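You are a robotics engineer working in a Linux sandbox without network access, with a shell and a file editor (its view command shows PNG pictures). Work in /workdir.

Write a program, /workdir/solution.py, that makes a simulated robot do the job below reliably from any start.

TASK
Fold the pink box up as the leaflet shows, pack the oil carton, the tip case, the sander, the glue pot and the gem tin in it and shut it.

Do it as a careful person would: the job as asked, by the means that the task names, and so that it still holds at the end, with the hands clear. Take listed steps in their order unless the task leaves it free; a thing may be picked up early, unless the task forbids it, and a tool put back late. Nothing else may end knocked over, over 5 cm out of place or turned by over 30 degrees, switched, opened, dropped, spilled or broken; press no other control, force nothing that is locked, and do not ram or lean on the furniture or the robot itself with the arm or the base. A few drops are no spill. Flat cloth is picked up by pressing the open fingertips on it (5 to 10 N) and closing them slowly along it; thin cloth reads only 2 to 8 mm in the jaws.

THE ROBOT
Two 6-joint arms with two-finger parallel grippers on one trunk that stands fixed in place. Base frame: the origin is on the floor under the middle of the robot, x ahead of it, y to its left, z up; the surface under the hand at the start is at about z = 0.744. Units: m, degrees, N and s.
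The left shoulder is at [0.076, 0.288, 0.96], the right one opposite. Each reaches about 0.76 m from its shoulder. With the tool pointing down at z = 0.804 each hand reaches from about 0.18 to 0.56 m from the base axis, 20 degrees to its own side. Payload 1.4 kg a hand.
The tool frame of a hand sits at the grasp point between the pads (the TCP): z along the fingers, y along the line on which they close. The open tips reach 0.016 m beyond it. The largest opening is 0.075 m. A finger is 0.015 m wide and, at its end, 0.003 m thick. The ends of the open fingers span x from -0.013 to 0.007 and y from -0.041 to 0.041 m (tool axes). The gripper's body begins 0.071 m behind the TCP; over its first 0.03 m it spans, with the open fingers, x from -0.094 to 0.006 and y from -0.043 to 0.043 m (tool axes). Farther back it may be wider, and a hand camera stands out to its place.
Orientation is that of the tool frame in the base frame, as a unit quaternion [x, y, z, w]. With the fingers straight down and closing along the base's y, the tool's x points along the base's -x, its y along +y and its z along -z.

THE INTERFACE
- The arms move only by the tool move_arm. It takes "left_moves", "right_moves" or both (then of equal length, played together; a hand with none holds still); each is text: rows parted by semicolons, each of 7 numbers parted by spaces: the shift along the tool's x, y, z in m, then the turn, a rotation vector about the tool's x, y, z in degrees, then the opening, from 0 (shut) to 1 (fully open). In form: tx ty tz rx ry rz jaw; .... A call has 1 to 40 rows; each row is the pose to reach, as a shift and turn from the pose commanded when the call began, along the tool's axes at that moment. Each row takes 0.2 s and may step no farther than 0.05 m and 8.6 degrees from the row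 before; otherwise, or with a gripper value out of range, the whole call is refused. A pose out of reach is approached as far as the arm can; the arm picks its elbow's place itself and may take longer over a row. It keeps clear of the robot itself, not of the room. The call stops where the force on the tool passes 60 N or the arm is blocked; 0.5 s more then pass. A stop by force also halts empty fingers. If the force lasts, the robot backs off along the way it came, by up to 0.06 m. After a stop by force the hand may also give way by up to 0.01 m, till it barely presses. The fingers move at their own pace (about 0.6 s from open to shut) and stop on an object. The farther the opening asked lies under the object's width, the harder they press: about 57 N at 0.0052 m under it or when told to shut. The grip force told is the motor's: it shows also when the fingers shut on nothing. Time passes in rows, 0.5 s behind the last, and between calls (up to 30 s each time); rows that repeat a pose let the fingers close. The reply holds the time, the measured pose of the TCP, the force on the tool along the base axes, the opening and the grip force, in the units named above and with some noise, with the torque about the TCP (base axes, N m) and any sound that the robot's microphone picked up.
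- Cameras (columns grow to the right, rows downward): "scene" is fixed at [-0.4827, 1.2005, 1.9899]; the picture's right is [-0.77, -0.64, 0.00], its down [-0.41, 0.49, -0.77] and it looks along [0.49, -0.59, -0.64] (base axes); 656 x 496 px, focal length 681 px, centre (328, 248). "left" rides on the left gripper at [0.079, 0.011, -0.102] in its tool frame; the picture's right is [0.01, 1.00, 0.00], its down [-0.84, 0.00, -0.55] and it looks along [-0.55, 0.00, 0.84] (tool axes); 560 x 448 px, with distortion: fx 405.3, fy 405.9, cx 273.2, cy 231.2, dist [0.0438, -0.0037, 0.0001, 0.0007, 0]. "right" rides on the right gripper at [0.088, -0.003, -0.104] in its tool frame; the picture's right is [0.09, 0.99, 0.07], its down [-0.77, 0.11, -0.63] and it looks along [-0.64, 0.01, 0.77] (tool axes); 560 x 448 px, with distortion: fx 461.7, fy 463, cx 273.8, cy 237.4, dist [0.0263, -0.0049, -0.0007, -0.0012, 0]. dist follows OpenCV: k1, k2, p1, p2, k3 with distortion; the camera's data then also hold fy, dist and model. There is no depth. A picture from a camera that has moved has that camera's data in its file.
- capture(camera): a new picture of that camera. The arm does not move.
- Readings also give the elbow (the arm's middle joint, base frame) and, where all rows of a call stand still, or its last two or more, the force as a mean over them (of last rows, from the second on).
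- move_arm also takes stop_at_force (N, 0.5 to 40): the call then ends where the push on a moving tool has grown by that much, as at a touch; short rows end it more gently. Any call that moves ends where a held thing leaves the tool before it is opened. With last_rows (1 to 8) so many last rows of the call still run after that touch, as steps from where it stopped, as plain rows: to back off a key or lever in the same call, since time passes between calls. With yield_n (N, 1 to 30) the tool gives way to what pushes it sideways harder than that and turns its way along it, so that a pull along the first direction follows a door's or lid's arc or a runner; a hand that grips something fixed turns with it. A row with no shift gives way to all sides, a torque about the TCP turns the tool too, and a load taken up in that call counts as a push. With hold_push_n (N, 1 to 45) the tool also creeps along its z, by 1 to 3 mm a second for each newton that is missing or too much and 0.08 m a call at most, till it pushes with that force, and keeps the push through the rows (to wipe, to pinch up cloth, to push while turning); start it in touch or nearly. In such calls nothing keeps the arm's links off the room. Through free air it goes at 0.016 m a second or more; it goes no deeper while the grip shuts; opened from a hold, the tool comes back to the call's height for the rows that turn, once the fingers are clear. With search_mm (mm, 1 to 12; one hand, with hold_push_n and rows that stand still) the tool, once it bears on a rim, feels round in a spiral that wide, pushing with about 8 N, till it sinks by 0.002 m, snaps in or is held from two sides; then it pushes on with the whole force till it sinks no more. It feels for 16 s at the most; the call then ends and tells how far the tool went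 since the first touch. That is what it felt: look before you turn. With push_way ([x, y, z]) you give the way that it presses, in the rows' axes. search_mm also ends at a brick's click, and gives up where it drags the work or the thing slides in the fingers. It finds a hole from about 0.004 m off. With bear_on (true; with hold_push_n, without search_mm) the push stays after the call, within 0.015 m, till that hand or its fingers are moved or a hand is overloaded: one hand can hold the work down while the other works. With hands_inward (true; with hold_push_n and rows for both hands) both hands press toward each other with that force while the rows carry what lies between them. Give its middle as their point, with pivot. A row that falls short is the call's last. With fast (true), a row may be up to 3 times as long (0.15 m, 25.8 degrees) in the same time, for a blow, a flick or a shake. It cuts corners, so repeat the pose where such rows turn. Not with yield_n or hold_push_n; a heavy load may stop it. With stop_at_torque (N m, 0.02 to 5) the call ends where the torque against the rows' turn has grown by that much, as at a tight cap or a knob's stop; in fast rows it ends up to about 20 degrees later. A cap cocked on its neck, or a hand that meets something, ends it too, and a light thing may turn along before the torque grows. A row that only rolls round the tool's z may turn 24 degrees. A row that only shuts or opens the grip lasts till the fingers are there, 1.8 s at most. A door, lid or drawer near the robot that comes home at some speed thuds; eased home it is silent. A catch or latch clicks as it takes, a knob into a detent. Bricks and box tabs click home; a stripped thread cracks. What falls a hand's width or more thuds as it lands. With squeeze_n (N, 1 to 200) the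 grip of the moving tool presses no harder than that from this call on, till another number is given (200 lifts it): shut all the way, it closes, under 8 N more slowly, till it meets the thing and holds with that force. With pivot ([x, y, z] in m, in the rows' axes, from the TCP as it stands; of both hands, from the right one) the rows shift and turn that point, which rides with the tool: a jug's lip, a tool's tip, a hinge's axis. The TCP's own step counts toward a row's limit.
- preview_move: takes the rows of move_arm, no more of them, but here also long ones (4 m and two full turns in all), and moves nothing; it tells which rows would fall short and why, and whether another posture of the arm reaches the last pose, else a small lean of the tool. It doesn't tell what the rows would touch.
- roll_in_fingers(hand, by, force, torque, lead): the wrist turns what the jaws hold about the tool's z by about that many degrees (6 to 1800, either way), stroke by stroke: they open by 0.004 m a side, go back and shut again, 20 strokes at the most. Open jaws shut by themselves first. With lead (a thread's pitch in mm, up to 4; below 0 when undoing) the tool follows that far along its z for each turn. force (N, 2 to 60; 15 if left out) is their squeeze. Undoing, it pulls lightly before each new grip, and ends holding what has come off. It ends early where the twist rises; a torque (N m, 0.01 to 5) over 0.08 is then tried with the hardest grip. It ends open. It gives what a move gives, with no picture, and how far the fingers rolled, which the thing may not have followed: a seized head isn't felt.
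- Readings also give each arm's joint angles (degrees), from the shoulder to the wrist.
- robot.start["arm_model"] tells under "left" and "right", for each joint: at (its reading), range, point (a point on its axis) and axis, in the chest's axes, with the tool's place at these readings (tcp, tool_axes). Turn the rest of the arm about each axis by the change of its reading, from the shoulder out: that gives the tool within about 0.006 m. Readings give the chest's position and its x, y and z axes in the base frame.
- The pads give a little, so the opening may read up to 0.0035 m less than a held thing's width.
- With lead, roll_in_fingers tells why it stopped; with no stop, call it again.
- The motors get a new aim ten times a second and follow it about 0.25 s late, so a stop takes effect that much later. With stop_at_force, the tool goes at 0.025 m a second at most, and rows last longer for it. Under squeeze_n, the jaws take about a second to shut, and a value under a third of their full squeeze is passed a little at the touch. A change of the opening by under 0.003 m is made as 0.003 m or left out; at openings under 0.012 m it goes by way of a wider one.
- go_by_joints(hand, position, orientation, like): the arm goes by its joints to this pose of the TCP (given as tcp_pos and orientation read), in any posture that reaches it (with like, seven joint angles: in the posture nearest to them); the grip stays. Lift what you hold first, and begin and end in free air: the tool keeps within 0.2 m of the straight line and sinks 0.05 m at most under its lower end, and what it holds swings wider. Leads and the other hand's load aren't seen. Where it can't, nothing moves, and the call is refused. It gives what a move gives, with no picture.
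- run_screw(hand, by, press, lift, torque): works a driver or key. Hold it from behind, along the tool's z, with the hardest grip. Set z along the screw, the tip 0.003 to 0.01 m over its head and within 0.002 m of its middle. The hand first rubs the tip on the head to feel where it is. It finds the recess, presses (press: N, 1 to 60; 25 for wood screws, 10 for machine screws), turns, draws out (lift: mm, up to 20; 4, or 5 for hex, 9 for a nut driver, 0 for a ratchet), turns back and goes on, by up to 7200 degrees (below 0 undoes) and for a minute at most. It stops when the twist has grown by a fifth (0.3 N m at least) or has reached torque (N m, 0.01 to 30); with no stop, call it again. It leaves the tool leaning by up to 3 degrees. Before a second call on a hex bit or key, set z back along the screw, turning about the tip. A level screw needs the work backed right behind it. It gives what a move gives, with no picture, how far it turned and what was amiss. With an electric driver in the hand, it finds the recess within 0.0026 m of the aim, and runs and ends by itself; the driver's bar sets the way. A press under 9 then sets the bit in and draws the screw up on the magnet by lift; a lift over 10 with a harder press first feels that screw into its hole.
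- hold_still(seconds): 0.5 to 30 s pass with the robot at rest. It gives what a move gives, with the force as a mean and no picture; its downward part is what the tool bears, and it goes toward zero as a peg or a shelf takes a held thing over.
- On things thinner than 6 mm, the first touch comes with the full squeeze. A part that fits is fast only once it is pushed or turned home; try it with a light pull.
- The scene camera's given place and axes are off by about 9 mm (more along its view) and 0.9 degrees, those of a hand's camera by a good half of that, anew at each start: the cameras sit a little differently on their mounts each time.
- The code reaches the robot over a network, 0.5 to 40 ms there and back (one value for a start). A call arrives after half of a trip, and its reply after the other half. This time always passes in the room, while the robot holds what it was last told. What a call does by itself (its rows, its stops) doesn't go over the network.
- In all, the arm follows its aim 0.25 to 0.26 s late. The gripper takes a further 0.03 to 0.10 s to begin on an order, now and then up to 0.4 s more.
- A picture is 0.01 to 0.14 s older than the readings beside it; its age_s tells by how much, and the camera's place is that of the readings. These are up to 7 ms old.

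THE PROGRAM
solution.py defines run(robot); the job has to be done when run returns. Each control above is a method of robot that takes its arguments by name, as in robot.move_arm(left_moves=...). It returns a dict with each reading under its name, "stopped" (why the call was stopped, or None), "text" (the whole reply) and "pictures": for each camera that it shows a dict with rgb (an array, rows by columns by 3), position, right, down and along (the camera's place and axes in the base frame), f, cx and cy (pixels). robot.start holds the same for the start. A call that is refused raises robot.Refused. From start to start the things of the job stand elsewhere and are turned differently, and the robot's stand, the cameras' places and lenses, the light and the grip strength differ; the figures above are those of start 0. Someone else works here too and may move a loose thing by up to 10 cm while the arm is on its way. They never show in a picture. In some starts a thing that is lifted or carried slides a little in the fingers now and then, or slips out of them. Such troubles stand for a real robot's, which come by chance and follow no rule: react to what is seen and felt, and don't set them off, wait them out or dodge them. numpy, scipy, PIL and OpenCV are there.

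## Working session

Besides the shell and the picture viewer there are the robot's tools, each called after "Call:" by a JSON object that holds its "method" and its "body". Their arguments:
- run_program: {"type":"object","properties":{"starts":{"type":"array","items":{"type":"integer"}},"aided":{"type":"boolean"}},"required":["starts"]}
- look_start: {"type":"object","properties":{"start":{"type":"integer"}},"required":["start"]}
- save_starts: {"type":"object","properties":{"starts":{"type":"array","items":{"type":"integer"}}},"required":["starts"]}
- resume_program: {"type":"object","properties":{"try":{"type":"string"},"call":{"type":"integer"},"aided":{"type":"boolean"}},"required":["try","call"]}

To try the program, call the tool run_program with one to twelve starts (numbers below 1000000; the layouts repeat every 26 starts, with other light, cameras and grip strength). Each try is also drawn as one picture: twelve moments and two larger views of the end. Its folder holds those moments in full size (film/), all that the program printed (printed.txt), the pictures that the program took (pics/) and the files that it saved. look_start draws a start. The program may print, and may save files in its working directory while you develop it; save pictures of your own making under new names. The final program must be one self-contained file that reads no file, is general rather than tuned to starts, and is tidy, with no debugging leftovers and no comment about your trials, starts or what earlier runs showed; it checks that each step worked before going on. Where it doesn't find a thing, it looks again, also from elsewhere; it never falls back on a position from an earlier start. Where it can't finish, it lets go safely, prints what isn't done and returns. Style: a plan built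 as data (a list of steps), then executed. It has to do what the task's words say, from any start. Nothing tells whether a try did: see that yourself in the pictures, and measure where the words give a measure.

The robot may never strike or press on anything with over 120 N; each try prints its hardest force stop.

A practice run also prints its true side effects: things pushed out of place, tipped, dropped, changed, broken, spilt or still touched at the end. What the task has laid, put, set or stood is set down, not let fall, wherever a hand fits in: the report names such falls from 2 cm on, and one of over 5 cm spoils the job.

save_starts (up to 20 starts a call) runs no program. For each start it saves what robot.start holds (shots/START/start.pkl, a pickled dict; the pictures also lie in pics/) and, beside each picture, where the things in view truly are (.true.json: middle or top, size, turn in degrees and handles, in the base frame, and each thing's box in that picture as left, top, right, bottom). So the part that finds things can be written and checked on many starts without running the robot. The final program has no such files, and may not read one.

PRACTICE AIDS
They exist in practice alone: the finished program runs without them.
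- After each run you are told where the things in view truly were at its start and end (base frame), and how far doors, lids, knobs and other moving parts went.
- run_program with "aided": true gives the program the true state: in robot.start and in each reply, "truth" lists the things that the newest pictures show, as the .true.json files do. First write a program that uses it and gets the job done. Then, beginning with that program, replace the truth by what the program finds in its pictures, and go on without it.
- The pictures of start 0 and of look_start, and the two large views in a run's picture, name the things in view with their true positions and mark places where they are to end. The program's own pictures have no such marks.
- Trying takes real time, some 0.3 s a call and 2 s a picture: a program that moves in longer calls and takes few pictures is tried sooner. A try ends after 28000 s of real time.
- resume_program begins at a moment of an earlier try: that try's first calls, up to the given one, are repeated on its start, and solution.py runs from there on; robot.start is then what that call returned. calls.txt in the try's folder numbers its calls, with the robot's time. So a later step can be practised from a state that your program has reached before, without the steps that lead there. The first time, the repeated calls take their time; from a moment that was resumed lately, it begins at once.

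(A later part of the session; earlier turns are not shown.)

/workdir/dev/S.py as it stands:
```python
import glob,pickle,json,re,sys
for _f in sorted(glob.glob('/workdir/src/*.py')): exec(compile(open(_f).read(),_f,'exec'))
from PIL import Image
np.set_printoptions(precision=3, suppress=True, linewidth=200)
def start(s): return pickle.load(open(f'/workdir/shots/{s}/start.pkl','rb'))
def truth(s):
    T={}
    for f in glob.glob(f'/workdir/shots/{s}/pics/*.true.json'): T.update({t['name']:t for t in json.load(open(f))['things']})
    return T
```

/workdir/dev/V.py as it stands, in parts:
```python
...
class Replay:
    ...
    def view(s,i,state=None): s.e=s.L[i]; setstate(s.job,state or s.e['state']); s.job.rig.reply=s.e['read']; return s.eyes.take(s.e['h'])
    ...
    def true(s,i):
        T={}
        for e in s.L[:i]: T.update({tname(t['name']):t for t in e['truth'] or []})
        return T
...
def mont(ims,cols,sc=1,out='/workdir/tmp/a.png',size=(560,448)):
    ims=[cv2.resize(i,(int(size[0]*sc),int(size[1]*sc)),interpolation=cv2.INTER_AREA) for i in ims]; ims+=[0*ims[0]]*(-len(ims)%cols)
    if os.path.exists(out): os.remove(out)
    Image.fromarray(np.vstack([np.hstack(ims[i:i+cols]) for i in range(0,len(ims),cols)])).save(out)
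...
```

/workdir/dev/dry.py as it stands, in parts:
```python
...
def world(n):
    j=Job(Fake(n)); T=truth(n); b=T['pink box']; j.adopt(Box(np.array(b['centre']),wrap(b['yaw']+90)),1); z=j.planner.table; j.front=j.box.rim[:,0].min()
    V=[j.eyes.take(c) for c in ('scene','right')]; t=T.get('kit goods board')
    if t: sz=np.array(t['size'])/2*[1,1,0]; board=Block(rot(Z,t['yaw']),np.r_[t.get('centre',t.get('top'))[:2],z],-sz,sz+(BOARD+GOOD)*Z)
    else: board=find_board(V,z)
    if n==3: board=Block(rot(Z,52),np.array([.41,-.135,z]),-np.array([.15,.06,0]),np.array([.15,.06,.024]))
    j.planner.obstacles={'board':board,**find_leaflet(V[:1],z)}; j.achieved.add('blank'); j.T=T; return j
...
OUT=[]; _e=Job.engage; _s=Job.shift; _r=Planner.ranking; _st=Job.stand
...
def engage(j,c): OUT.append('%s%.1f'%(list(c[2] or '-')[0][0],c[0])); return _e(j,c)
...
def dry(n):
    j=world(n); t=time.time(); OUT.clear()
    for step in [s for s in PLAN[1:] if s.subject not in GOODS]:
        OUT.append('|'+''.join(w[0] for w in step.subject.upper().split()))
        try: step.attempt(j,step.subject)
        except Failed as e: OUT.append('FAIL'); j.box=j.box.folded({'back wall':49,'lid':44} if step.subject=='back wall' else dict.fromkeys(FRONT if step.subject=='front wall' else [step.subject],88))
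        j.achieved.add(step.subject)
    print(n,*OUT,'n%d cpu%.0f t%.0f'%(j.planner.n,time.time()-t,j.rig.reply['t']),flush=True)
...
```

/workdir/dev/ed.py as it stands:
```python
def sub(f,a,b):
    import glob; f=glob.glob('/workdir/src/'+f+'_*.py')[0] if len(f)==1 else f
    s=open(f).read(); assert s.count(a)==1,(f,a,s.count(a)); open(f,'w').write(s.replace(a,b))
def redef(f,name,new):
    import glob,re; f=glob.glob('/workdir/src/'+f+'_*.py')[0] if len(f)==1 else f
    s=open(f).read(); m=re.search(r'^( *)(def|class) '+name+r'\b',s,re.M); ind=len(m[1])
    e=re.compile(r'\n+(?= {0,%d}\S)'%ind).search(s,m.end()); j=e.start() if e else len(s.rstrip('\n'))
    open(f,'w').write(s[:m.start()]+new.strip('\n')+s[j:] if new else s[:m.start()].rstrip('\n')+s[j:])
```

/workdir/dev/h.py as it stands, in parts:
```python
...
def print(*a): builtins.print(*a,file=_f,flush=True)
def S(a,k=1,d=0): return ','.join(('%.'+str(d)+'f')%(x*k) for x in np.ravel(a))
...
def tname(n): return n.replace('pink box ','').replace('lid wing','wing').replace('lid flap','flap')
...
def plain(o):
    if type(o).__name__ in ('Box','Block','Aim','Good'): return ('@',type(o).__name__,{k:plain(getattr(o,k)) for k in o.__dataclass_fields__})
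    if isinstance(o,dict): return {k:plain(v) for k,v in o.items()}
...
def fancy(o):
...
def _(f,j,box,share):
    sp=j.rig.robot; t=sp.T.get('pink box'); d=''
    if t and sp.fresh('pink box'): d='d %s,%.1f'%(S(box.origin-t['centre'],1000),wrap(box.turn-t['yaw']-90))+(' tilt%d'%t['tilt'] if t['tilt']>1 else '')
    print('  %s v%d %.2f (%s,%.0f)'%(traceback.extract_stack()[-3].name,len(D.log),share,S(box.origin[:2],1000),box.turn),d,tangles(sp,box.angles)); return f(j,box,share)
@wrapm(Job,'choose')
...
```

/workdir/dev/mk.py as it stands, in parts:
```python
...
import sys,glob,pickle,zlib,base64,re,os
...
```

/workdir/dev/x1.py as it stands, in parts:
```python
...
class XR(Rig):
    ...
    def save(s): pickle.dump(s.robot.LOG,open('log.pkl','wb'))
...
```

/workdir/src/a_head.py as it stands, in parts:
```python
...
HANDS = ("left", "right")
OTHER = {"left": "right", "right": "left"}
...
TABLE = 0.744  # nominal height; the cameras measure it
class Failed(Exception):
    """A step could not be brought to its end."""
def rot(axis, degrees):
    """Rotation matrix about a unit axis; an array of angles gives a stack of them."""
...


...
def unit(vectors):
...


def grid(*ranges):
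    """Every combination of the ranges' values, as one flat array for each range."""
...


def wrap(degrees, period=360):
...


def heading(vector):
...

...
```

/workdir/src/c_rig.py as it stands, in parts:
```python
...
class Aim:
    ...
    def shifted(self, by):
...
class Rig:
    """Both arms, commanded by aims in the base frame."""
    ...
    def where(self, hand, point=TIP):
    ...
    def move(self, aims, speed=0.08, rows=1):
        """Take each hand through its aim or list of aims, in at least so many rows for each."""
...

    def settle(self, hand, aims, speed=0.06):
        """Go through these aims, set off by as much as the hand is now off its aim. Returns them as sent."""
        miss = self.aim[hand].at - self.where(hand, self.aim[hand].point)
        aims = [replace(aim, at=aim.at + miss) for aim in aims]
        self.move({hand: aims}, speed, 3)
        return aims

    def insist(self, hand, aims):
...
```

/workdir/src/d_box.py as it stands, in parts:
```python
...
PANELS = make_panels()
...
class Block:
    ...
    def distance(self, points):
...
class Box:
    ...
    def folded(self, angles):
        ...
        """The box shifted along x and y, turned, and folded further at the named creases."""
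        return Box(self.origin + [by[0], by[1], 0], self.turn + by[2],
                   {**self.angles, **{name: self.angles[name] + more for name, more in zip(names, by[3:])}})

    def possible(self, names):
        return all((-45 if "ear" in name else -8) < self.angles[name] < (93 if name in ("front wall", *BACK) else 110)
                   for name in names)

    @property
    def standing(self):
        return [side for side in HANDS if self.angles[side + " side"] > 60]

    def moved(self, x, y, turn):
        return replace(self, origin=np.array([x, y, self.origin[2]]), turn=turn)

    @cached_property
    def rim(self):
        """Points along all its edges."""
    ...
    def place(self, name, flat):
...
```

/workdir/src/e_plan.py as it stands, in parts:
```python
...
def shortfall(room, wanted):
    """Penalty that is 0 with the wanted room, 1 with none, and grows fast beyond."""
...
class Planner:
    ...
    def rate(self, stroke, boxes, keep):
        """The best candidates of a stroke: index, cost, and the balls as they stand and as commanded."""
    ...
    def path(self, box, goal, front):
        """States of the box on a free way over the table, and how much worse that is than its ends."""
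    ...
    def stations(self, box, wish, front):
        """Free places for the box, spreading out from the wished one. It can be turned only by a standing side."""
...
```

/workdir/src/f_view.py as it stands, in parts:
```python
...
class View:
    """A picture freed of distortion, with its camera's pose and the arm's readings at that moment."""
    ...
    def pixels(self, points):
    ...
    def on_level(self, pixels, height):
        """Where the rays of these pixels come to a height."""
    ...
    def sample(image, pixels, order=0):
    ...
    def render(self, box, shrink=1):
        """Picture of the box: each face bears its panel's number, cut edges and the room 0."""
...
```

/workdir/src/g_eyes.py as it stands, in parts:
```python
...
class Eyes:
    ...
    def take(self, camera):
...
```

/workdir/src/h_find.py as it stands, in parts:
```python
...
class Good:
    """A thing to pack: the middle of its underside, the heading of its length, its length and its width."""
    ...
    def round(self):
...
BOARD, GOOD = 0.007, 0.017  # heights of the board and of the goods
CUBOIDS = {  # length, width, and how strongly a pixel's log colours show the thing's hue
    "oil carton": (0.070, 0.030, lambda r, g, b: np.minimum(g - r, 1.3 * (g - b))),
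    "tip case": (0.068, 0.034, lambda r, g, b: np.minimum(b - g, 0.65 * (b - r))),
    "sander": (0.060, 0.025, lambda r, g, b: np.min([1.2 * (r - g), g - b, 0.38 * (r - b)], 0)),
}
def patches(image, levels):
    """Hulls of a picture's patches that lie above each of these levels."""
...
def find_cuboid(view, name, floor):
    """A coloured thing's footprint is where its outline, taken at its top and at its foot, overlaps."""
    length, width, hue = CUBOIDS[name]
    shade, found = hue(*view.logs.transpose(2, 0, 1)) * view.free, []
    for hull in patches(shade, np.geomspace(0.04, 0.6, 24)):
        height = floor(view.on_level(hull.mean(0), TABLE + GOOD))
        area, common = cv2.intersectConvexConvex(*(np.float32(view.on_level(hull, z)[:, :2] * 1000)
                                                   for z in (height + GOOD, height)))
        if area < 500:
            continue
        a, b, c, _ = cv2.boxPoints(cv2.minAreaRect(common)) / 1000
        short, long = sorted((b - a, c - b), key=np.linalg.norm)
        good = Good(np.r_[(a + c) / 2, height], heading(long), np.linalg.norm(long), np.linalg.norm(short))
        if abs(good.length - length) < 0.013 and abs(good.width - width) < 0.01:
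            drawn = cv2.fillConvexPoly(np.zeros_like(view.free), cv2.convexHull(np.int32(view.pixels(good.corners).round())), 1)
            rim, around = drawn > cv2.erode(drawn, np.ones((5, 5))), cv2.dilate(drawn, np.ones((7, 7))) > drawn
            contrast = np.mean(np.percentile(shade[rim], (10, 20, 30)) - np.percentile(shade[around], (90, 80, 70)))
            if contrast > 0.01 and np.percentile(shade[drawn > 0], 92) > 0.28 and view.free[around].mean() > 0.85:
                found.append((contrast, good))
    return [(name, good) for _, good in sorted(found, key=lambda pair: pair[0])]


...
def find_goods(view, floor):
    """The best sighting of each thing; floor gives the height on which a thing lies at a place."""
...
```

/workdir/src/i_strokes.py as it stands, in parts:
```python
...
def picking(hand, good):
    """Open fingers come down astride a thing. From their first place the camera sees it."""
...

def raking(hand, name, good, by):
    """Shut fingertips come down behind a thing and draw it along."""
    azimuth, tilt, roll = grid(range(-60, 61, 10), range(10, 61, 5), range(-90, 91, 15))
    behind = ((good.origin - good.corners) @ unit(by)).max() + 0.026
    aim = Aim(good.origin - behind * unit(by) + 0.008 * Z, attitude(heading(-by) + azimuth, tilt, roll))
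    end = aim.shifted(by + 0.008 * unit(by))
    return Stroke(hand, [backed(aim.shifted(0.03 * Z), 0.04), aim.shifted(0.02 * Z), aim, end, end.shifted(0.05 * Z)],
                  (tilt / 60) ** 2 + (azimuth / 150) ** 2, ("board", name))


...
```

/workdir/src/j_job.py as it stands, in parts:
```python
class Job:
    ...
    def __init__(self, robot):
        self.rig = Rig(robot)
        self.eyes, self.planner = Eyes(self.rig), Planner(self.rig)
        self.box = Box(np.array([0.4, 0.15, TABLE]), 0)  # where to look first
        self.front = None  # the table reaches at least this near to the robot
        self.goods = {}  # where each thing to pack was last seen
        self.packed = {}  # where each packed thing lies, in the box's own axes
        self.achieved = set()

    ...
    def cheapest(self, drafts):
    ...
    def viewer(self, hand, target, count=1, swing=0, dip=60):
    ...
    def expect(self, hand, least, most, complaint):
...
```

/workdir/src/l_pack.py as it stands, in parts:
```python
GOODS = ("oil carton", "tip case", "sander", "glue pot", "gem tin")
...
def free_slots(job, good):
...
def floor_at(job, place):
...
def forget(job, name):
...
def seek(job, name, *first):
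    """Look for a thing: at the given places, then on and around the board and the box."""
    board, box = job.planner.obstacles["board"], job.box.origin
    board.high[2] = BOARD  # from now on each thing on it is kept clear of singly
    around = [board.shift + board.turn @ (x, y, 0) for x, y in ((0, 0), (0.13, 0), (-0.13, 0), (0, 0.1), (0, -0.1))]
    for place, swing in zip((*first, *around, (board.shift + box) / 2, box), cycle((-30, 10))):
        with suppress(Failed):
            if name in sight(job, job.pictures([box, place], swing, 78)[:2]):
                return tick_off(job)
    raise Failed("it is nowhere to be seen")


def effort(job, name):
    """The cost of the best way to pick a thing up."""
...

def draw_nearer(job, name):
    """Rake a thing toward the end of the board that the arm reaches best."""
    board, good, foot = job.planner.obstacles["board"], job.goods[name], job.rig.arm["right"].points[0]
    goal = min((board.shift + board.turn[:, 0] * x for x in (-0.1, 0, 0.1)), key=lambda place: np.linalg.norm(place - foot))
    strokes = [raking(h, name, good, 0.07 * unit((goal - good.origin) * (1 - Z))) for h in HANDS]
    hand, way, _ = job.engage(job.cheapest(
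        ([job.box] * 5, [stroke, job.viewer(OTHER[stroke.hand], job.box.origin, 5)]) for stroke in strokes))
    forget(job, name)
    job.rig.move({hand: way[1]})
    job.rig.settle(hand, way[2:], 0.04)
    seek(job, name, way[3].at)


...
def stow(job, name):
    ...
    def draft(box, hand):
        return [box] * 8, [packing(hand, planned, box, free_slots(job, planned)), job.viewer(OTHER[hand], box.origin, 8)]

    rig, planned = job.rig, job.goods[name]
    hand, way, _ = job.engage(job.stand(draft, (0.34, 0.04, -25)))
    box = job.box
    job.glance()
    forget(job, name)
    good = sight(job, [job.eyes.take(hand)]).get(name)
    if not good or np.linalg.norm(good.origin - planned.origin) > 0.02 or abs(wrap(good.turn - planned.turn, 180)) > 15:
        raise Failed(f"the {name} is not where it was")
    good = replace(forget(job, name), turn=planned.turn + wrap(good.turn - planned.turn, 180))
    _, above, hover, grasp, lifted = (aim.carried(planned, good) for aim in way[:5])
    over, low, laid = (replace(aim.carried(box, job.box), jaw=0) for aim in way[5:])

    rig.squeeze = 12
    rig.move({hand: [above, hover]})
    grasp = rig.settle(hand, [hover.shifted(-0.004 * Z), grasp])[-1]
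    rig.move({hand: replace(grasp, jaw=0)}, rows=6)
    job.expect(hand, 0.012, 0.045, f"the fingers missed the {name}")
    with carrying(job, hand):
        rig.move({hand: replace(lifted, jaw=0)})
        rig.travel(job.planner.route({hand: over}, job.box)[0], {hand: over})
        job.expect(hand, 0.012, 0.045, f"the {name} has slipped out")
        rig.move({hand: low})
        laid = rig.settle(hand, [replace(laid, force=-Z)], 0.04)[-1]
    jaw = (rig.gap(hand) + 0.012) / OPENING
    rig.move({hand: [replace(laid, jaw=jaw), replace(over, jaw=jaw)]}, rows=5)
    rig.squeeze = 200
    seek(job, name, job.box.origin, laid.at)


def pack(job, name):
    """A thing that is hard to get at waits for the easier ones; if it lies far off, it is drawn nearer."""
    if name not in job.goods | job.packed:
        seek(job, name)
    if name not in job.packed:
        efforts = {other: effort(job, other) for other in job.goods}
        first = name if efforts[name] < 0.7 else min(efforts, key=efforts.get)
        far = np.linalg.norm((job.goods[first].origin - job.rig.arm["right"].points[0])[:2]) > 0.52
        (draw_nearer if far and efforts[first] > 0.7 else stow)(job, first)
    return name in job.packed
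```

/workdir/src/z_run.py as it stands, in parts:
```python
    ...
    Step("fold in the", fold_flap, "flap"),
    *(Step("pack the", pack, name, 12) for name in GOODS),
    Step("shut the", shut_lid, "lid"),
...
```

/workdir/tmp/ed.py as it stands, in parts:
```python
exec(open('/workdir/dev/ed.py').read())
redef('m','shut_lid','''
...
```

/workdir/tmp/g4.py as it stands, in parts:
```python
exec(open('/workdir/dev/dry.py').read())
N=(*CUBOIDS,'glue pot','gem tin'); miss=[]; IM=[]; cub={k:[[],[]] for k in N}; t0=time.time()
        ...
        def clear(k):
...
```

```bash
cd /workdir; sed -i 's/min(180 - wall - lid, 23)/min(180 - wall - lid, 21)/' src/m_shut.py; python3 dev/mk.py ''; cat > tmp/g7.py <<'E'
# collect packing views with truth
exec(open('/workdir/dev/V.py').read())
out=[]
for run in sorted(glob.glob('/workdir/runs/097*')+glob.glob('/workdir/runs/091*')+sum((glob.glob('/workdir/runs/%s*'%a) for a in sys.argv[1:]),[])):
    name=os.path.basename(run)
    try: R=Replay(name)
    except Exception as e: continue
    for i,e in enumerate(R.L):
        if e['step'] in GOODS and e['h']!='scene' and 'file' in e and e['truth']:
            v=R.view(i); j=R.job; T={tname(t['name']):t for t in e['truth']}; b=R.true(i+1)['pink box']
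            out.append(dict(run=name,i=i,rgb=cv2.imencode('.png',v.rgb)[1],free=np.packbits(v.free),cam=(v.focal,v.centre,v.place,v.axes),T={k:T[k] for k in GOODS if k in T},d=j.box.origin-b['centre'],state=dict(box=plain(j.box),board=plain(j.planner.obstacles['board']),table=j.planner.table)))
    print(name,len(out),end='; ')
pickle.dump(out,open('/workdir/tmp/gv.pkl','wb'))
E
python3 tmp/g7.py; cat > tmp/g8.py <<'E'
exec(open('/workdir/dev/V.py').read())
from types import SimpleNamespace as NS
G=pickle.load(open('/workdir/tmp/gv.pkl','rb'))
def load(g):
    f,c,p,a=g['cam']; v=View('x',dict(f=f[0],fy=f[1],cx=c[0],cy=c[1],rgb=cv2.imdecode(g['rgb'],1)),None); v.place,v.axes=p,a; v.free=np.unpackbits(g['free']).reshape(448,560)
    s=fancy(g['state']); j=NS(box=s['box'],planner=NS(obstacles=dict(board=s['board']),table=s['table'])); return v,j
def one(n):
    g=G[n]; v,j=load(g); F=find_goods(v,partial(floor_at,j)); o=[]
    if np.linalg.norm(g['d'])>.025: return []
    for k in GOODS:
        t=g['T'].get(k); f=F.get(k); vis=0; e=None
        if t:
            at=np.array(t['centre'])+g['d']; at[2]=floor_at(j,at); tg=Good(at,t['yaw'],*t['size'][:2]); vis=v.sample(v.free,v.pixels(tg.corners)).mean()
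            vis*=(v.sample(v.render(j.box),v.pixels(tg.corners))<=1).mean()
            if f: e=np.r_[((f.origin-at)@rot(Z,t['yaw']))[:2]*1000,0 if f.round else wrap(f.turn-t['yaw'],180)]
        if f or vis>.99: o.append((n,k,vis,e,f is not None))
    return o
if 'g8' in sys.argv[0]:
    import multiprocessing as mp; cv2.setNumThreads(0); A=sum(mp.Pool(2).map(one,range(len(G))),[])
    for k in GOODS:
        B=[a for a in A if a[1]==k]; E=np.array([a[3] for a in B if a[3] is not None]); miss=[a[0] for a in B if not a[4]]
        bad=[(a[0],None if a[3] is None else S(a[3])) for a in B if a[4] and (a[3] is None or (abs(a[3])>[10,8,10]).any())]
        print(k,'found',len(E),'p90',S(np.percentile(abs(E),90,axis=0),1,1),'miss',len(miss),S(miss[:25]),'bad',len(bad),bad[:6])
E
time python3 tmp/g8.py
```

```text
091_start0 31; 091_start11 62; 091_start17 62; 091_start20 62; 091_start22 101; 091_start24 101; 091_start3 137; 091_start5 169; 097_start27 307; 097_start28 307; 097_start30 338; 097_start32 338; 097_start33 338; 097_start43 369; 097_start44 462; 097_start45 462; 097_start46 489; 097_start50 518; oil carton found 203 p90 3.6,4.1,0.7 miss 28 80,82,92,94,96,99,135,174,180,181,347,352,357,362,367,403,410,411,415,417,431,433,447,449,467 bad 0 []
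tip case found 148 p90 3.4,3.6,0.7 miss 44 19,24,29,55,70,71,99,147,154,178,192,193,205,206,210,216,217,223,224,228,234,235,241,242,246 bad 0 []
sander found 193 p90 3.3,4.0,1.0 miss 33 104,172,185,192,197,205,206,210,216,217,221,223,224,228,234,235,239,246,252,253,257,268,279,286,292 bad 1 [(86, '-2,-8,0')]
glue pot found 218 p90 3.1,2.5,0.0 miss 5 6,139,321,470,471 bad 0 []
gem tin found 215 p90 3.7,3.0,0.0 miss 2 6,321 bad 1 [(471, '15,-64,0')]
real	0m26.574s
user	0m48.386s
sys	0m1.670s
```

```bash
cd /workdir; cat > tmp/g9.py <<'E'
exec(open('/workdir/tmp/g8.py').read())
import multiprocessing as mp; cv2.setNumThreads(0); A=sum(mp.Pool(2).map(one,range(len(G))),[]); ims=[]
for k in GOODS:
    M=[a[0] for a in A if a[1]==k and not a[4]]; M=[M[int(i)] for i in np.unique(np.linspace(0,len(M)-1,min(len(M),16)).round())] if M else []
    for n in M:
        g=G[n]; v,j=load(g); x,y=v.pixels(np.array(g['T'][k]['centre'])+g['d']); im=cv2.resize(cv2.getRectSubPix(np.where(v.free[...,None]>0,v.rgb,v.rgb//2+np.uint8([0,40,0])),(180,160),(float(x),float(y))),(180,160)); cv2.putText(im,'%d %s'%(n,k[:3]),(2,14),0,.5,(255,0,0),2); ims.append(im)
mont(ims,8,1,size=(180,160))
E
python3 tmp/g9.py
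```

```text
(no output)
```

View /workdir/tmp/a.png

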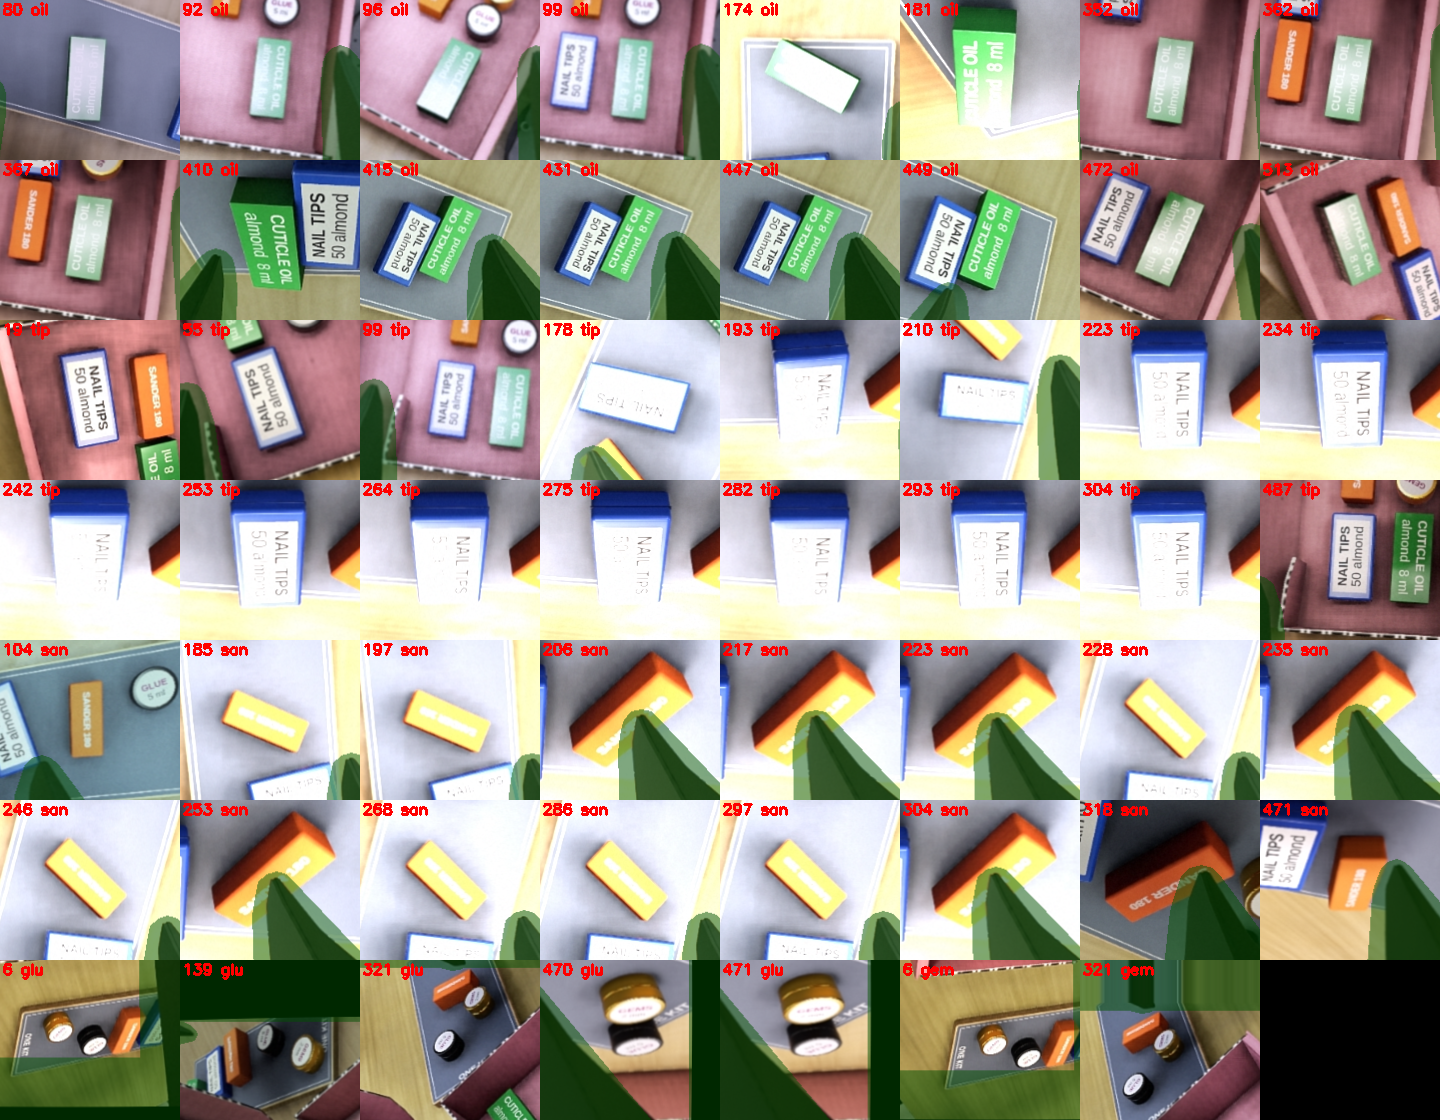

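```bash
cd /workdir; cat > tmp/e.py <<'E'
exec(open('/workdir/dev/ed.py').read())
sub('h','''np.minimum(g - r, 1.3 * (g - b))),''','''np.minimum(2.5 * (g - r), 3.2 * (g - b))),''')
sub('h','''    shade, found = hue(*view.logs.transpose(2, 0, 1)) * view.free, []
''','''    logs = view.logs + 5 * np.maximum(view.logs - np.log(255), 0)  # a clipped colour is brighter than it reads
    shade, found = hue(*logs.transpose(2, 0, 1)) * view.free, []
''')
sub('h','''            if contrast > 0.01 and np.percentile(shade[drawn > 0], 92) > 0.28 and view.free[around].mean() > 0.85:
''','''            strength = np.percentile(shade[drawn > 0], 92)
            if strength > 0.28 and shade[rim].mean() - shade[around].mean() > 0.15 * strength and view.free[around].mean() > 0.8:
''')
E
python3 tmp/e.py; python3 dev/mk.py ''; python3 tmp/g8.py
```

```text
oil carton found 236 p90 3.7,4.1,1.0 miss 6 80,82,92,94,96,135 bad 2 [(89, '-9,13,17'), (147, '-11,-7,6')]
tip case found 191 p90 5.1,3.5,0.7 miss 18 19,24,29,55,70,71,178,192,193,241,242,263,264,274,275,281,282,487 bad 0 []
sander found 272 p90 5.1,6.0,1.3 miss 2 104,172 bad 24 [(51, None), (52, None), (86, '-2,-8,0'), (202, '-308,-149,22'), (207, '60,-387,14'), (214, '-25,240,19')]
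glue pot found 218 p90 3.1,2.5,0.0 miss 5 6,139,321,470,471 bad 0 []
gem tin found 215 p90 3.7,3.0,0.0 miss 2 6,321 bad 1 [(471, '15,-64,0')]
```

```bash
cd /workdir; cat > tmp/g10.py <<'E'
exec(open('/workdir/tmp/g8.py').read())
def cands(n):
    g=G[n]; view,j=load(g); floor=partial(floor_at,j); out=[]
    if np.linalg.norm(g['d'])>.025: return []
    logs = view.logs + 5 * np.maximum(view.logs - np.log(255), 0)
    for name,(length,width,hue) in CUBOIDS.items():
        shade=hue(*logs.transpose(2,0,1))*view.free; t=g['T'].get(name)
        for hull in patches(shade, np.geomspace(0.04, 0.6, 24)):
            height = floor(view.on_level(hull.mean(0), TABLE + GOOD))
            area, common = cv2.intersectConvexConvex(*(np.float32(view.on_level(hull, z)[:, :2] * 1000) for z in (height + GOOD, height)))
            if area < 500: continue
            a, b, c, _ = cv2.boxPoints(cv2.minAreaRect(common)) / 1000
            short, long = sorted((b - a, c - b), key=np.linalg.norm)
            good = Good(np.r_[(a + c) / 2, height], heading(long), np.linalg.norm(long), np.linalg.norm(short))
            if abs(good.length - length) < 0.016 and abs(good.width - width) < 0.01:
                drawn = cv2.fillConvexPoly(np.zeros_like(view.free), cv2.convexHull(np.int32(view.pixels(good.corners).round())), 1)
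                rim, around = drawn > cv2.erode(drawn, np.ones((5, 5))), cv2.dilate(drawn, np.ones((7, 7))) > drawn
                contrast = np.mean(np.percentile(shade[rim], (10, 20, 30)) - np.percentile(shade[around], (90, 80, 70)))
                err=np.linalg.norm((good.origin-t['centre']-g['d'])[:2])*1000 if t else 999
                out.append((n,GOODS.index(name),err,contrast,np.percentile(shade[drawn > 0], 92),shade[rim].mean(),shade[around].mean(),view.free[around].mean(),area/good.length/good.width/1e6,(good.length-length)*1000,(good.width-width)*1000))
    return out
import multiprocessing as mp; cv2.setNumThreads(0); C=np.array(sum(mp.Pool(2).map(cands,range(len(G))),[])); np.save('/workdir/tmp/C.npy',C)
for k in range(3):
    for tag,sel in (('ok',C[:,2]<10),('bad',C[:,2]>20)):
        B=C[(C[:,1]==k)&sel]; B=np.array([max(B[B[:,0]==n],key=lambda r:r[3]) for n in np.unique(B[:,0])])
        if len(B): print(GOODS[k],tag,len(B),*['%s %s'%(a,S(np.percentile(x,(0,5,50,95,100)),1,2)) for a,x in zip(('con','str','diff','around','fill','dl','dw'),(B[:,3],B[:,4],B[:,5]-B[:,6],B[:,6],B[:,8],B[:,9],B[:,10]))],sep='\n   ' if 0 else ' | ')
for k,ns in ((0,(80,82,92,94,96,135)),(1,(19,24,55,70,178,192,193,241,242,487)),(2,(104,172))):
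    for n in ns:
        B=C[(C[:,1]==k)&(C[:,0]==n)]; print(k,n,S(max(B,key=lambda r:r[3])[2:],1,2) if len(B) else None)
E
python3 tmp/g10.py
```

```text
oil carton | ok | 245 | con -0.79,-0.15,0.55,0.96,1.10 | str 0.18,0.54,1.92,2.38,2.59 | diff 0.05,0.33,1.34,1.81,2.19 | around -0.99,-0.89,-0.54,-0.09,0.03 | fill 0.73,0.82,0.98,0.99,0.99 | dl -15.46,-6.10,-3.36,4.76,7.43 | dw -9.84,-6.88,-1.55,2.93,8.66
oil carton | bad | 33 | con -1.20,-0.90,-0.08,0.00,0.30 | str 0.07,0.08,0.22,1.85,2.13 | diff -0.01,0.00,0.04,0.19,0.91 | around -0.84,-0.52,-0.02,0.13,0.15 | fill 0.51,0.51,0.63,0.91,0.99 | dl -15.97,-15.46,-1.11,13.96,15.61 | dw -9.32,-9.05,-0.50,9.74,9.92
tip case | ok | 217 | con -0.46,-0.08,0.13,0.31,0.35 | str 0.24,0.31,0.62,0.91,1.00 | diff 0.01,0.08,0.34,0.54,0.65 | around -0.24,-0.16,0.01,0.21,0.30 | fill 0.66,0.73,0.97,0.99,0.99 | dl -15.22,-7.67,-0.65,5.95,14.87 | dw -6.65,-3.96,-0.51,2.28,9.89
tip case | bad | 159 | con -0.91,-0.36,-0.09,-0.01,0.00 | str 0.05,0.06,0.09,0.92,0.94 | diff -0.03,0.01,0.03,0.08,0.13 | around -0.22,-0.11,-0.02,0.06,0.13 | fill 0.50,0.51,0.65,0.82,0.89 | dl -15.89,-15.54,-6.24,14.65,15.80 | dw -9.94,-9.32,-4.19,7.83,9.81
sander | ok | 259 | con -0.22,0.00,0.15,0.26,0.32 | str 0.05,0.33,0.51,0.67,0.78 | diff 0.00,0.17,0.32,0.46,0.56 | around -0.21,-0.11,-0.02,0.09,0.24 | fill 0.56,0.79,0.97,0.98,0.99 | dl -15.27,-7.22,-1.95,4.24,10.18 | dw -8.12,-4.10,-0.91,1.80,2.55
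sander | bad | 413 | con -0.65,-0.17,-0.02,0.01,0.05 | str 0.04,0.05,0.11,0.31,0.52 | diff -0.05,0.00,0.03,0.08,0.14 | around -0.34,-0.04,0.03,0.16,0.29 | fill 0.50,0.52,0.70,0.98,0.99 | dl -15.96,-14.25,2.20,14.82,16.00 | dw -9.93,-9.14,-0.35,8.80,9.97
0 80 None
0 82 None
0 92 4.23,-0.40,0.27,-0.25,-0.56,1.00,0.91,-0.14,-3.81
0 94 6.22,-0.27,0.18,-0.28,-0.58,1.00,0.73,-0.47,-5.32
0 96 None
0 135 2.91,0.33,0.26,0.12,-0.55,1.00,0.73,0.89,-0.35
1 19 1.24,0.23,0.27,0.21,-0.21,1.00,0.98,1.99,-0.04
1 24 2.75,0.22,0.27,0.20,-0.21,1.00,0.98,2.16,-0.27
1 55 2.12,0.19,0.27,0.20,-0.16,1.00,0.98,5.24,2.18
1 70 240.47,-0.08,0.16,0.11,0.10,0.83,0.78,-14.41,4.59
1 178 2.50,0.03,0.25,0.22,0.08,1.00,0.97,0.10,0.72
1 192 109.41,-0.28,0.21,-0.02,-0.04,0.96,0.82,13.71,7.06
1 193 18.79,-0.09,0.92,0.09,0.06,1.00,0.81,-14.77,2.72
1 241 15.16,-0.06,0.92,0.07,0.04,1.00,0.62,-0.61,-0.20
1 242 15.66,-0.05,0.92,0.08,0.04,1.00,0.65,0.79,-0.12
1 487 2.92,0.17,0.28,0.18,-0.16,1.00,0.98,3.10,1.08
2 104 2.99,0.16,0.27,0.14,-0.17,1.00,0.98,-2.53,-1.13
2 172 1.67,0.08,0.19,0.10,-0.06,1.00,0.98,2.33,1.70
```

```bash
cd /workdir; cat > tmp/e.py <<'E'
exec(open('/workdir/dev/ed.py').read())
sub('h','''np.minimum(2.5 * (g - r), 3.2 * (g - b))),''','''np.minimum(1.4 * (g - r), 1.8 * (g - b))),''')
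sub('h','''            contrast = np.mean(np.percentile(shade[rim], (10, 20, 30)) - np.percentile(shade[around], (90, 80, 70)))
            strength = np.percentile(shade[drawn > 0], 92)
            if strength > 0.28 and shade[rim].mean() - shade[around].mean() > 0.15 * strength and view.free[around].mean() > 0.8:
''','''            ranks = np.array([10, 15, 20, 30, 45, 60, 80])
            contrast = np.mean(np.percentile(shade[rim], ranks) - np.percentile(shade[around], 100 - ranks))
            if contrast > 0.085 and view.free[around].mean() > 0.8:
''')
E
python3 tmp/e.py; python3 dev/mk.py ''; python3 tmp/g8.py; sed -n '/^== oil/,$p' runs/097_start44/log.txt | cut -c1-140 | tr '\n' '|' | sed 's/\\|//g; s/  */ /g' | cut -c1-2500; sed -n '/^class Arm/,/def __init__/p' src/b_arm.py
```

```text
oil carton found 229 p90 3.7,4.0,0.9 miss 11 80,82,92,94,96,99,392,403,417,433,449 bad 0 []
tip case found 170 p90 4.2,3.5,0.7 miss 29 70,71,147,192,193,205,206,216,217,223,224,234,235,241,242,252,253,263,264,268,274,275,281,282,292 bad 0 []
sander found 251 p90 3.1,4.1,1.0 miss 1 317 bad 2 [(36, '181,-65,-87'), (86, '-2,-8,0')]
glue pot found 218 p90 3.1,2.5,0.0 miss 5 6,139,321,470,471 bad 0 []
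gem tin found 215 p90 3.7,3.0,0.0 miss 2 6,321 bad 1 [(471, '15,-64,0')]
== oil carton #469 t780 cpu56| sight v172 gem -9,3,0 glu -10,4,0 oil -11,5,-0 san -10,5,0| > stow #474| .stand right -,0.1 rej1 2s| glance v175 0.73 (371,117,-19) d -9,3,2,0.5 RBE=90/92 LID=45/? LW=97/95| sight v176 glu -9,4,0 tip -10,5,0| settle 0,0,0 e -1,-1,0 gap 35.3 gap 35.3 settle 3,1,0 e -0,-1,-0 sight v179 glu -5,4,0 IN -20,-20| > stow #494| .stand right 2.0,0.0 rej0 1s| glance v182 0.75 (370,118,-20) d -9,4,2,0.2 BW=46/44 LID=42/43| sight v183 gem -8,6,0 san -8,7,1| settle 3,2,3 e 1,2,2 gap 32.5 gap 32.5 settle 2,-0,1 e 1,-2,1 sight v186 gem -6,4,0 IN -18,-67| > stow #514| .stand right -,0.2 rej0 1s| glance v189 0.82 (371,117,-20) d -8,3,2,0.4 | sight v190 oil -8,5,0 san -7,5,-0| settle 1,2,2 e -1,0,-1 gap 23.1 gap 23.1 settle 1,1,2 e -2,-1,2 sight v193 san -4,6,0 IN -18,41| > stow #533| .stand right -,0.5 rej0 1s| glance v196 0.78 (369,117,-20) d -8,2,2,0.4 BW=43/?| sight v197 tip -7,2,-1| settle 3,-0,7 e 5,0,9 gap 13.6 gap 0.0 oil carton: the tip case has slipped out| look v200 0.82 (369,118,-20) d -8,3,2,0.2 | settle 1,-1,0 e 1,-1,-0 sight v203 oil -8,1,1| > stow #565| .stand right -,0.9 rej0 0s| glance v206 0.73 (369,118,-20) d -8,3,2,0.3 | sight v207 oil -9,6,1| settle 3,0,4 e 5,1,14 gap 0.0 oil carton: the fingers missed the oil carton| look v210 0.81 (369,119,-20) d -8,4,2,0.5 | sight v213 tip -9,2,0| sight v216 oil -8,0,-0 tip -8,0,0| settle 0,1,2 e -0,-1,0 sight v219 tip -10,1,0| > stow #605| .stand right -,0.3 rej0 0s| glance v222 0.77 (369,118,-20) d -8,3,2,0.1 | sight v223 oil -7,7,1 tip -9,4,-0| settle 2,1,4 e 4,1,10 gap 0.0 oil carton: the fingers missed the tip case| look v226 0.84 (369,117,-20) d -8,2,2,0.0 | > stow #625| .stand right 4.4,0.3 rej0 1s| glance v229 0.76 (368,117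,-20) d -9,2,2,0.2 LID=45/43| sight v230 tip -9,3,0|oil carton: the oil carton is not where it was| look v233 0.85 (369,118,-20) d -8,3,2,0.1 | sight v236 tip -10,2,0| sight v239 tip -8,1,0| sight v242| sight v245 tip -9,6,0| sight v248| sight v251| sight v254|oil carton: it is nowhere to be seen| look v257 0.84 (369,117,-20) d -8,2,2,0.1 | sight v260 tip -10,3,0| sight v263 tip -9,1,0| sight v266| sight v269 tip -9,4,0| sight v272| sight v275| sight v278|oil carton: it is nowhere to be seen| look v281 0.86 (369,117,-20) d -8,2,2,0.1 | sight v284 tip -10,3,0| sight v287 tip -8,1,0| sight v290| sight v293 tip -11,5,-0| sight v296| sight v299| sight v302|oil carton: it is nowhere to be seen| look v305 0.83 (369,118,-20) d -8,3,2,0.2 |GAVE UP oil carton|== end #7
class Arm:
    """Kinematics and joint springs of one arm."""

    JOINTS = [0, 1, 3, 4, 5, 6]
    SQUARE = np.array([0.0, 0.0, 90.0, 0.0, 90.0, 0.0])  # upper arm upright, the rest level
    STIFFNESS = np.array([80.0, 80.0, 80.0, 10.0, 10.0, 10.0])  # N m / rad

    # Balls (mm) that fill a finger (tool x, z, radius), the gripper (tool x, y, z, radius)
    # and the arm (link, ahead of and above the wrist in the square posture, radius).
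    FINGER = np.array([(2, 13, 3), (-7, 13, 3), (2, 0, 4), (-16, 0, 4), (0, -14, 6), (-26, -14, 6),
                       (-2, -29, 8), (-20, -29, 8), (-38, -29, 8), (-5, -44, 11), (-30, -44, 11),
                       (-58, -46, 11), (-82, -56, 11)]) / 1000
    GRIPPER = np.array([(x, y, -66, 18) for x in (-8, -42, -76) for y in (-28, 28)]
                       + [(-44, 0, z, 31) for z in (-95, -130, -165)]
                       + [(20, 0, -110, 10), (50, 0, -110, 10), (90, 0, -113, 22)]) / 1000
    LINKS = [(3, 74, 55, 38), (3, 30, 40, 28), (2, 0, 0, 40), (2, -60, 0, 32), (2, -110, 0, 32),
             (2, -160, 0, 32), (2, -210, -10, 40), (2, -245, -60, 60)]
    RADII = np.r_[FINGER[:, 2], FINGER[:, 2], GRIPPER[:, 3], np.array(LINKS)[:, 3] / 1000]
    FINGERS = 2 * len(FINGER)
    GROUPS = np.split(np.arange(len(RADII)), [13, 26, 32, 35, 38, 41])  # balls that make one convex part

    def __init__(self, start, hand):
```

```bash
cd /workdir; grep -n 'settle' src/*.py | cut -c1-140; cat > tmp/e.py <<'E'
exec(open('/workdir/dev/ed.py').read())
sub('c','''    def settle(self, hand, aims, speed=0.06):
        """Go through these aims, set off by as much as the hand is now off its aim. Returns them as sent."""
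        miss = self.aim[hand].at - self.where(hand, self.aim[hand].point)
        aims = [replace(aim, at=aim.at + miss) for aim in aims]
        self.move({hand: aims}, speed, 3)
        return aims
''','''    def settle(self, hand, aims):
        """Go through these aims, making up at each for what the joints' friction leaves. Returns the last miss."""
        offset = np.zeros(3)
        for aim in aims:
            offset[2] = 0
            for _ in range(4):
                self.move({hand: replace(aim, at=aim.at + offset)}, 0.04, 3)
                miss = aim.at - self.where(hand, aim.point)
                if abs(miss).max() < 0.0025:
                    break
                offset = np.clip(offset + 0.7 * miss, -0.008, 0.008)
        return miss
''')
redef('l','effort','''def effort(job, good):
    """The cost of the best way to pick a thing up."""
    return min(job.planner.rate(picking(h, good), repeat(job.box), 1)[1][0] for h in HANDS)
''')
redef('l','draw_nearer','''def rake(job, name):
    """Rake a thing over the board to where it is easier to pick up. Tells whether that was worth while."""
    def trouble(by):
        way = good.corners + np.linspace(0.3, 1, 4)[:, None, None] * by
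        room = min([other.block.distance(way).mean(0).min() for other in job.goods.values()], default=1)
        moved = replace(good, origin=good.origin + by)
        return effort(job, moved) + 0.4 * shortfall(max(room, 0), 0.015) + 50 * max(board.distance(moved.origin + 0.3 * by), 0)

    board, now, good = job.planner.obstacles["board"], effort(job, job.goods[name]), forget(job, name)
    length, turn = grid((0.04, 0.07), np.arange(0, 360, 30) + good.turn)
    shifts = length[:, None] * rot(Z, turn)[:, :, 0]
    troubles = np.array([trouble(by) for by in shifts])
    note(job, {name: good})
    strokes = [raking(h, name, good, shifts[k], troubles[k] - troubles.min()) for k in np.argsort(troubles)[:8] for h in HANDS]
    choice = job.cheapest(([job.box] * 5, [stroke, job.viewer(OTHER[stroke.hand], job.box.origin, 5)]) for stroke in strokes)
    if troubles.min() + choice[0] / 2 + 0.3 > now:
        return False
    hand, way, _ = job.engage(choice)
    forget(job, name)
    job.rig.settle(hand, way[1:])
    seek(job, name, way[3].at)
    return True
''')
redef('l','sight','''def note(job, goods):
    job.goods |= goods
    job.planner.obstacles |= {name: good.block for name, good in goods.items()}
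    return goods


def sight(job, views):
    """Note the unpacked goods that the views show, and return them."""
    return note(job, {name: good for view in views for name, good in find_goods(view, partial(floor_at, job)).items()
                      if name not in job.packed})
''')
sub('l','''    good = sight(job, [job.eyes.take(hand)]).get(name)
    if not good or np.linalg.norm(good.origin - planned.origin) > 0.02 or abs(wrap(good.turn - planned.turn, 180)) > 15:
        raise Failed(f"the {name} is not where it was")
''','''    if name not in sight(job, [job.eyes.take(hand)]):
        before, job.unseen[name] = job.unseen.get(name), planned
        if not (before and before.near(planned)):
            raise Failed(f"the {name} is not to be seen from close by")
        note(job, {name: planned})  # a look from elsewhere has shown that it does lie here
    good = job.goods[name]
    if not good.near(planned):
        raise Failed(f"the {name} is not where it was")
''')
sub('l','''    rig.move({hand: [above, hover]})
    grasp = rig.settle(hand, [hover.shifted(-0.004 * Z), grasp])[-1]
    rig.move({hand: replace(grasp, jaw=0)}, rows=6)
    job.expect(hand, 0.012, 0.045, f"the fingers missed the {name}")
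''','''    rig.move({hand: above})
    if rig.settle(hand, [hover, grasp])[2] < -0.006:
        raise Failed(f"the fingers do not get down beside the {name}")
    rig.move({hand: replace(rig.aim[hand], jaw=0)}, rows=6)
    job.expect(hand, 0.018, 0.045, f"the fingers missed the {name}")
''')
sub('l','''        rig.move({hand: low})
        laid = rig.settle(hand, [replace(laid, force=-Z)], 0.04)[-1]
''','''        rig.settle(hand, [low, replace(laid, force=-Z)])
''')
sub('l',"[replace(laid, jaw=jaw), replace","[replace(rig.aim[hand], jaw=jaw), replace")
redef('l','pack','''def pack(job, name):
    """A thing that is hard to get at waits for the easier ones, or is raked to a better place."""
    for missing in (other for other in GOODS if other not in job.goods | job.packed):
        with suppress(Failed):
            seek(job, missing)
    if name not in job.packed and job.goods:
        efforts = {other: effort(job, good) for other, good in job.goods.items()}
        first = name if efforts.get(name, 1) < 0.7 else min(efforts, key=efforts.get)
        if efforts[first] < 0.7 or not rake(job, first):
            stow(job, first)
    return name in job.packed
''')
sub('l','raise Failed("it is nowhere to be seen")','raise Failed(f"the {name} is nowhere to be seen")')
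sub('i','def raking(hand, name, good, by):','def raking(hand, name, good, by, cost):')
sub('i','(tilt / 60) ** 2 + (azimuth / 150) ** 2, ("board", name))','cost + (tilt / 60) ** 2 + (azimuth / 150) ** 2, ("board", name))')
sub('j','''        self.packed = {}''','''        self.unseen = {}  # where a close look has failed to show a thing
        self.packed = {}''')
sub('h','''    @property
    def block(self):''','''    def near(self, other):
        return np.linalg.norm(self.origin - other.origin) < 0.02 and abs(wrap(self.turn - other.turn, 180)) < 15

    @property
    def block(self):''')
sub('z','pack, name, 12','pack, name, 16')
E
python3 tmp/e.py; python3 dev/mk.py ''; sed -n '/^class Block/,/^class/p' src/*.py | head -20; cat > tmp/g5.py <<'E'
exec(open('/workdir/dev/dry.py').read())
def one(n):
    global TRUE
    j=world(n%100); t=time.time(); OUT.clear(); z=j.planner.table
    j.box=j.box.folded({**dict.fromkeys(PANELS,90),'floor':0,'back wall':45,'lid':43,'flap':65}); j.achieved|=set(PANELS)
    j.box=next(j.planner.stations(j.box,(.38,.14,-20),j.front)); OUT.append('(%s,%.0f)'%(S(j.box.origin[:2],100),j.box.turn))
    TRUE={k:Good(np.r_[j.T[k]['centre'][:2],z+BOARD],j.T[k]['yaw'],*j.T[k]['size'][:2]) for k in GOODS if k in j.T}
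    if n>=100:
        a,b=TRUE['oil carton'],TRUE['tip case']; d=rot(Z,a.turn)[:,1]; TRUE['tip case']=replace(b,turn=a.turn,origin=a.origin+d*np.sign(d@(b.origin-a.origin))*.033)
    globals()['find_goods']=lambda v,f:dict(TRUE); globals()['GOODS']=tuple(TRUE)
    j.expect=lambda *a:None
    for k in TRUE:
        for _ in range(10):
            try:
                if k in j.achieved or pack(j,k): break
            except Failed as e: OUT.append('FAIL(%s)'%e); break
    print(n,*OUT,'cpu%.0f'%(time.time()-t),flush=True); globals()['GOODS']=ALL
ALL=GOODS; _stow,_rake,_seek=stow,rake,seek
def st(r,h,aims): r.move({h:aims}); r.last=aims; return np.zeros(3)
Rig.settle=st
def stow(j,k): OUT.append('|'+k[:3]+'%.1f'%effort(j,j.goods[k])); j.mode='s'; _stow(j,k)
def rake(j,k): OUT.append('|RAKE'+k[:3]+'%.1f'%effort(j,j.goods[k])); j.mode='r'; return _rake(j,k)
def seek(j,k,*first):
    if first and j.mode=='s': TRUE[k]=replace(TRUE[k],origin=min(j.box.place('floor',free_slots(j,TRUE[k])),key=lambda p:np.linalg.norm(p-first[1])),turn=j.box.turn+90)
    elif first: by=j.rig.last[2].at-j.rig.last[1].at; by-=.012*unit(by); TRUE[k]=replace(TRUE[k],origin=TRUE[k].origin+by); OUT.append('by'+S(by[:2],1000))
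    m=len(OUT); _seek(j,k,*first); del OUT[m:]
import multiprocessing as mp; mp.Pool(2).map(one,list(map(int,sys.argv[1:])),1)
E
time python3 tmp/g5.py 18 118 100 104 8 9 10 12 13 14 16 21 23 25 2>&1 | cut -c1-330
```

```text
src/c_rig.py:116:    def settle(self, hand, aims, speed=0.06):
src/k_fold.py:233:    rig.settle(other, press[2:])
src/l_pack.py:72:    job.rig.settle(hand, way[2:], 0.04)
src/l_pack.py:107:    grasp = rig.settle(hand, [hover.shifted(-0.004 * Z), grasp])[-1]
src/l_pack.py:115:        laid = rig.settle(hand, [replace(laid, force=-Z)], 0.04)[-1]
class Block:
    """A cuboid, given by a frame and two opposite corners in it."""

    turn: np.ndarray
    shift: np.ndarray
    low: np.ndarray
    high: np.ndarray

    def distance(self, points):
        local = self.turn.T @ points.reshape(-1, 3).T - (self.shift @ self.turn + (self.low + self.high) / 2)[:, None]
        beyond = np.maximum(np.abs(local) - (self.high - self.low)[:, None] / 2, 0)
        return np.sqrt((beyond * beyond).sum(0)).reshape(points.shape[:-1])


@dataclass
class Box:
18 (38,14,-20) |glu0.0 r0.0 |gem0.1 r0.1 |san0.0 r0.4 |tip0.5 r1.1 |RAKEoil0.9 r0.4 by-59,-29 |oil0.1 r0.8 cpu20
118 (38,14,-20) |glu0.0 r0.0 |gem0.1 r0.1 |san0.0 r0.4 |RAKEtip4.4 l0.5 by-37,-55 |tip0.0 r0.9 |RAKEoil0.9 r0.4 by-59,-29 |oil0.1 r1.0 cpu30
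100 (38,14,-20) |gem0.0 r0.0 |glu0.1 r0.1 |san0.1 r0.3 |RAKEtip4.3 r0.5 by-29,-22 |oil0.3 r1.0 |tip0.1 [34,4,-20 l0.2] r0.4 cpu24
8 (38,24,-10) |oil0.0 r0.8 |tip0.0 l1.0 |san0.1 [30,16,-50 l0.3] r0.5 |glu0.1 r0.2 |gem0.0 [30,22,-20 l0.4] r0.3 cpu19
104 (38,18,-20) |san0.0 r0.3 |glu0.0 r0.0 |gem0.0 r0.1 |RAKEtip4.2 r0.1 by-52,41 |oil0.0 [34,16,-10 r0.2] r0.7 |tip0.0 [46,14,-30 r0.1] l1.7 cpu46
9 (38,14,-20) |oil0.3 r0.6 |tip0.3 r1.0 |san0.1 r1.0 |glu0.0 r0.0 |gem0.0 r0.1 cpu11
10 (38,14,-20) |oil0.3 r0.3 |tip0.0 r0.8 |san0.1 r1.0 |glu0.0 r0.1 |gem0.0 r0.1 cpu10
12 (38,14,-20) |oil0.4 r0.8 |tip0.0 r0.8 |san0.0 [34,4,-30 l0.2] r0.6 |glu0.0 r0.2 |gem0.0 r0.0 cpu12
13 (38,14,-20) |oil0.1 r0.5 |tip0.1 r1.0 |san0.1 r0.9 |glu0.0 r0.1 |gem0.0 r0.1 cpu10
14 (38,14,-20) |oil0.0 r0.3 |tip0.2 [34,4,-30 l0.2] r0.4 |san0.0 r0.5 |glu0.0 r0.1 |gem0.0 r0.0 cpu14
21 (38,14,-20) |oil0.1 r0.3 |tip0.0 r1.0 |san0.0 r0.9 |glu0.0 r0.0 |gem0.0 r0.1 cpu8
16 (38,20,-10) |oil0.0 r0.7 |tip0.0 [34,18,0 r0.1] r0.8 |san0.0 r0.9 |glu0.0 r0.1 cpu21
25 (38,14,-20) |oil0.0 r0.2 |tip0.0 r0.9 |san0.0 r0.9 |glu0.0 r0.0 |gem0.0 r0.1 cpu9
23 (38,20,-20) |oil0.3 r0.7 |tip0.0 [36,14,-50 l0.2] r0.5 |gem0.0 r0.1 |glu0.0 r0.1 |RAKEsan0.9 r0.3 by10,-35 |san0.0 r0.6 cpu27
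real	2m22.891s
user	4m20.241s
sys	0m9.921s
```

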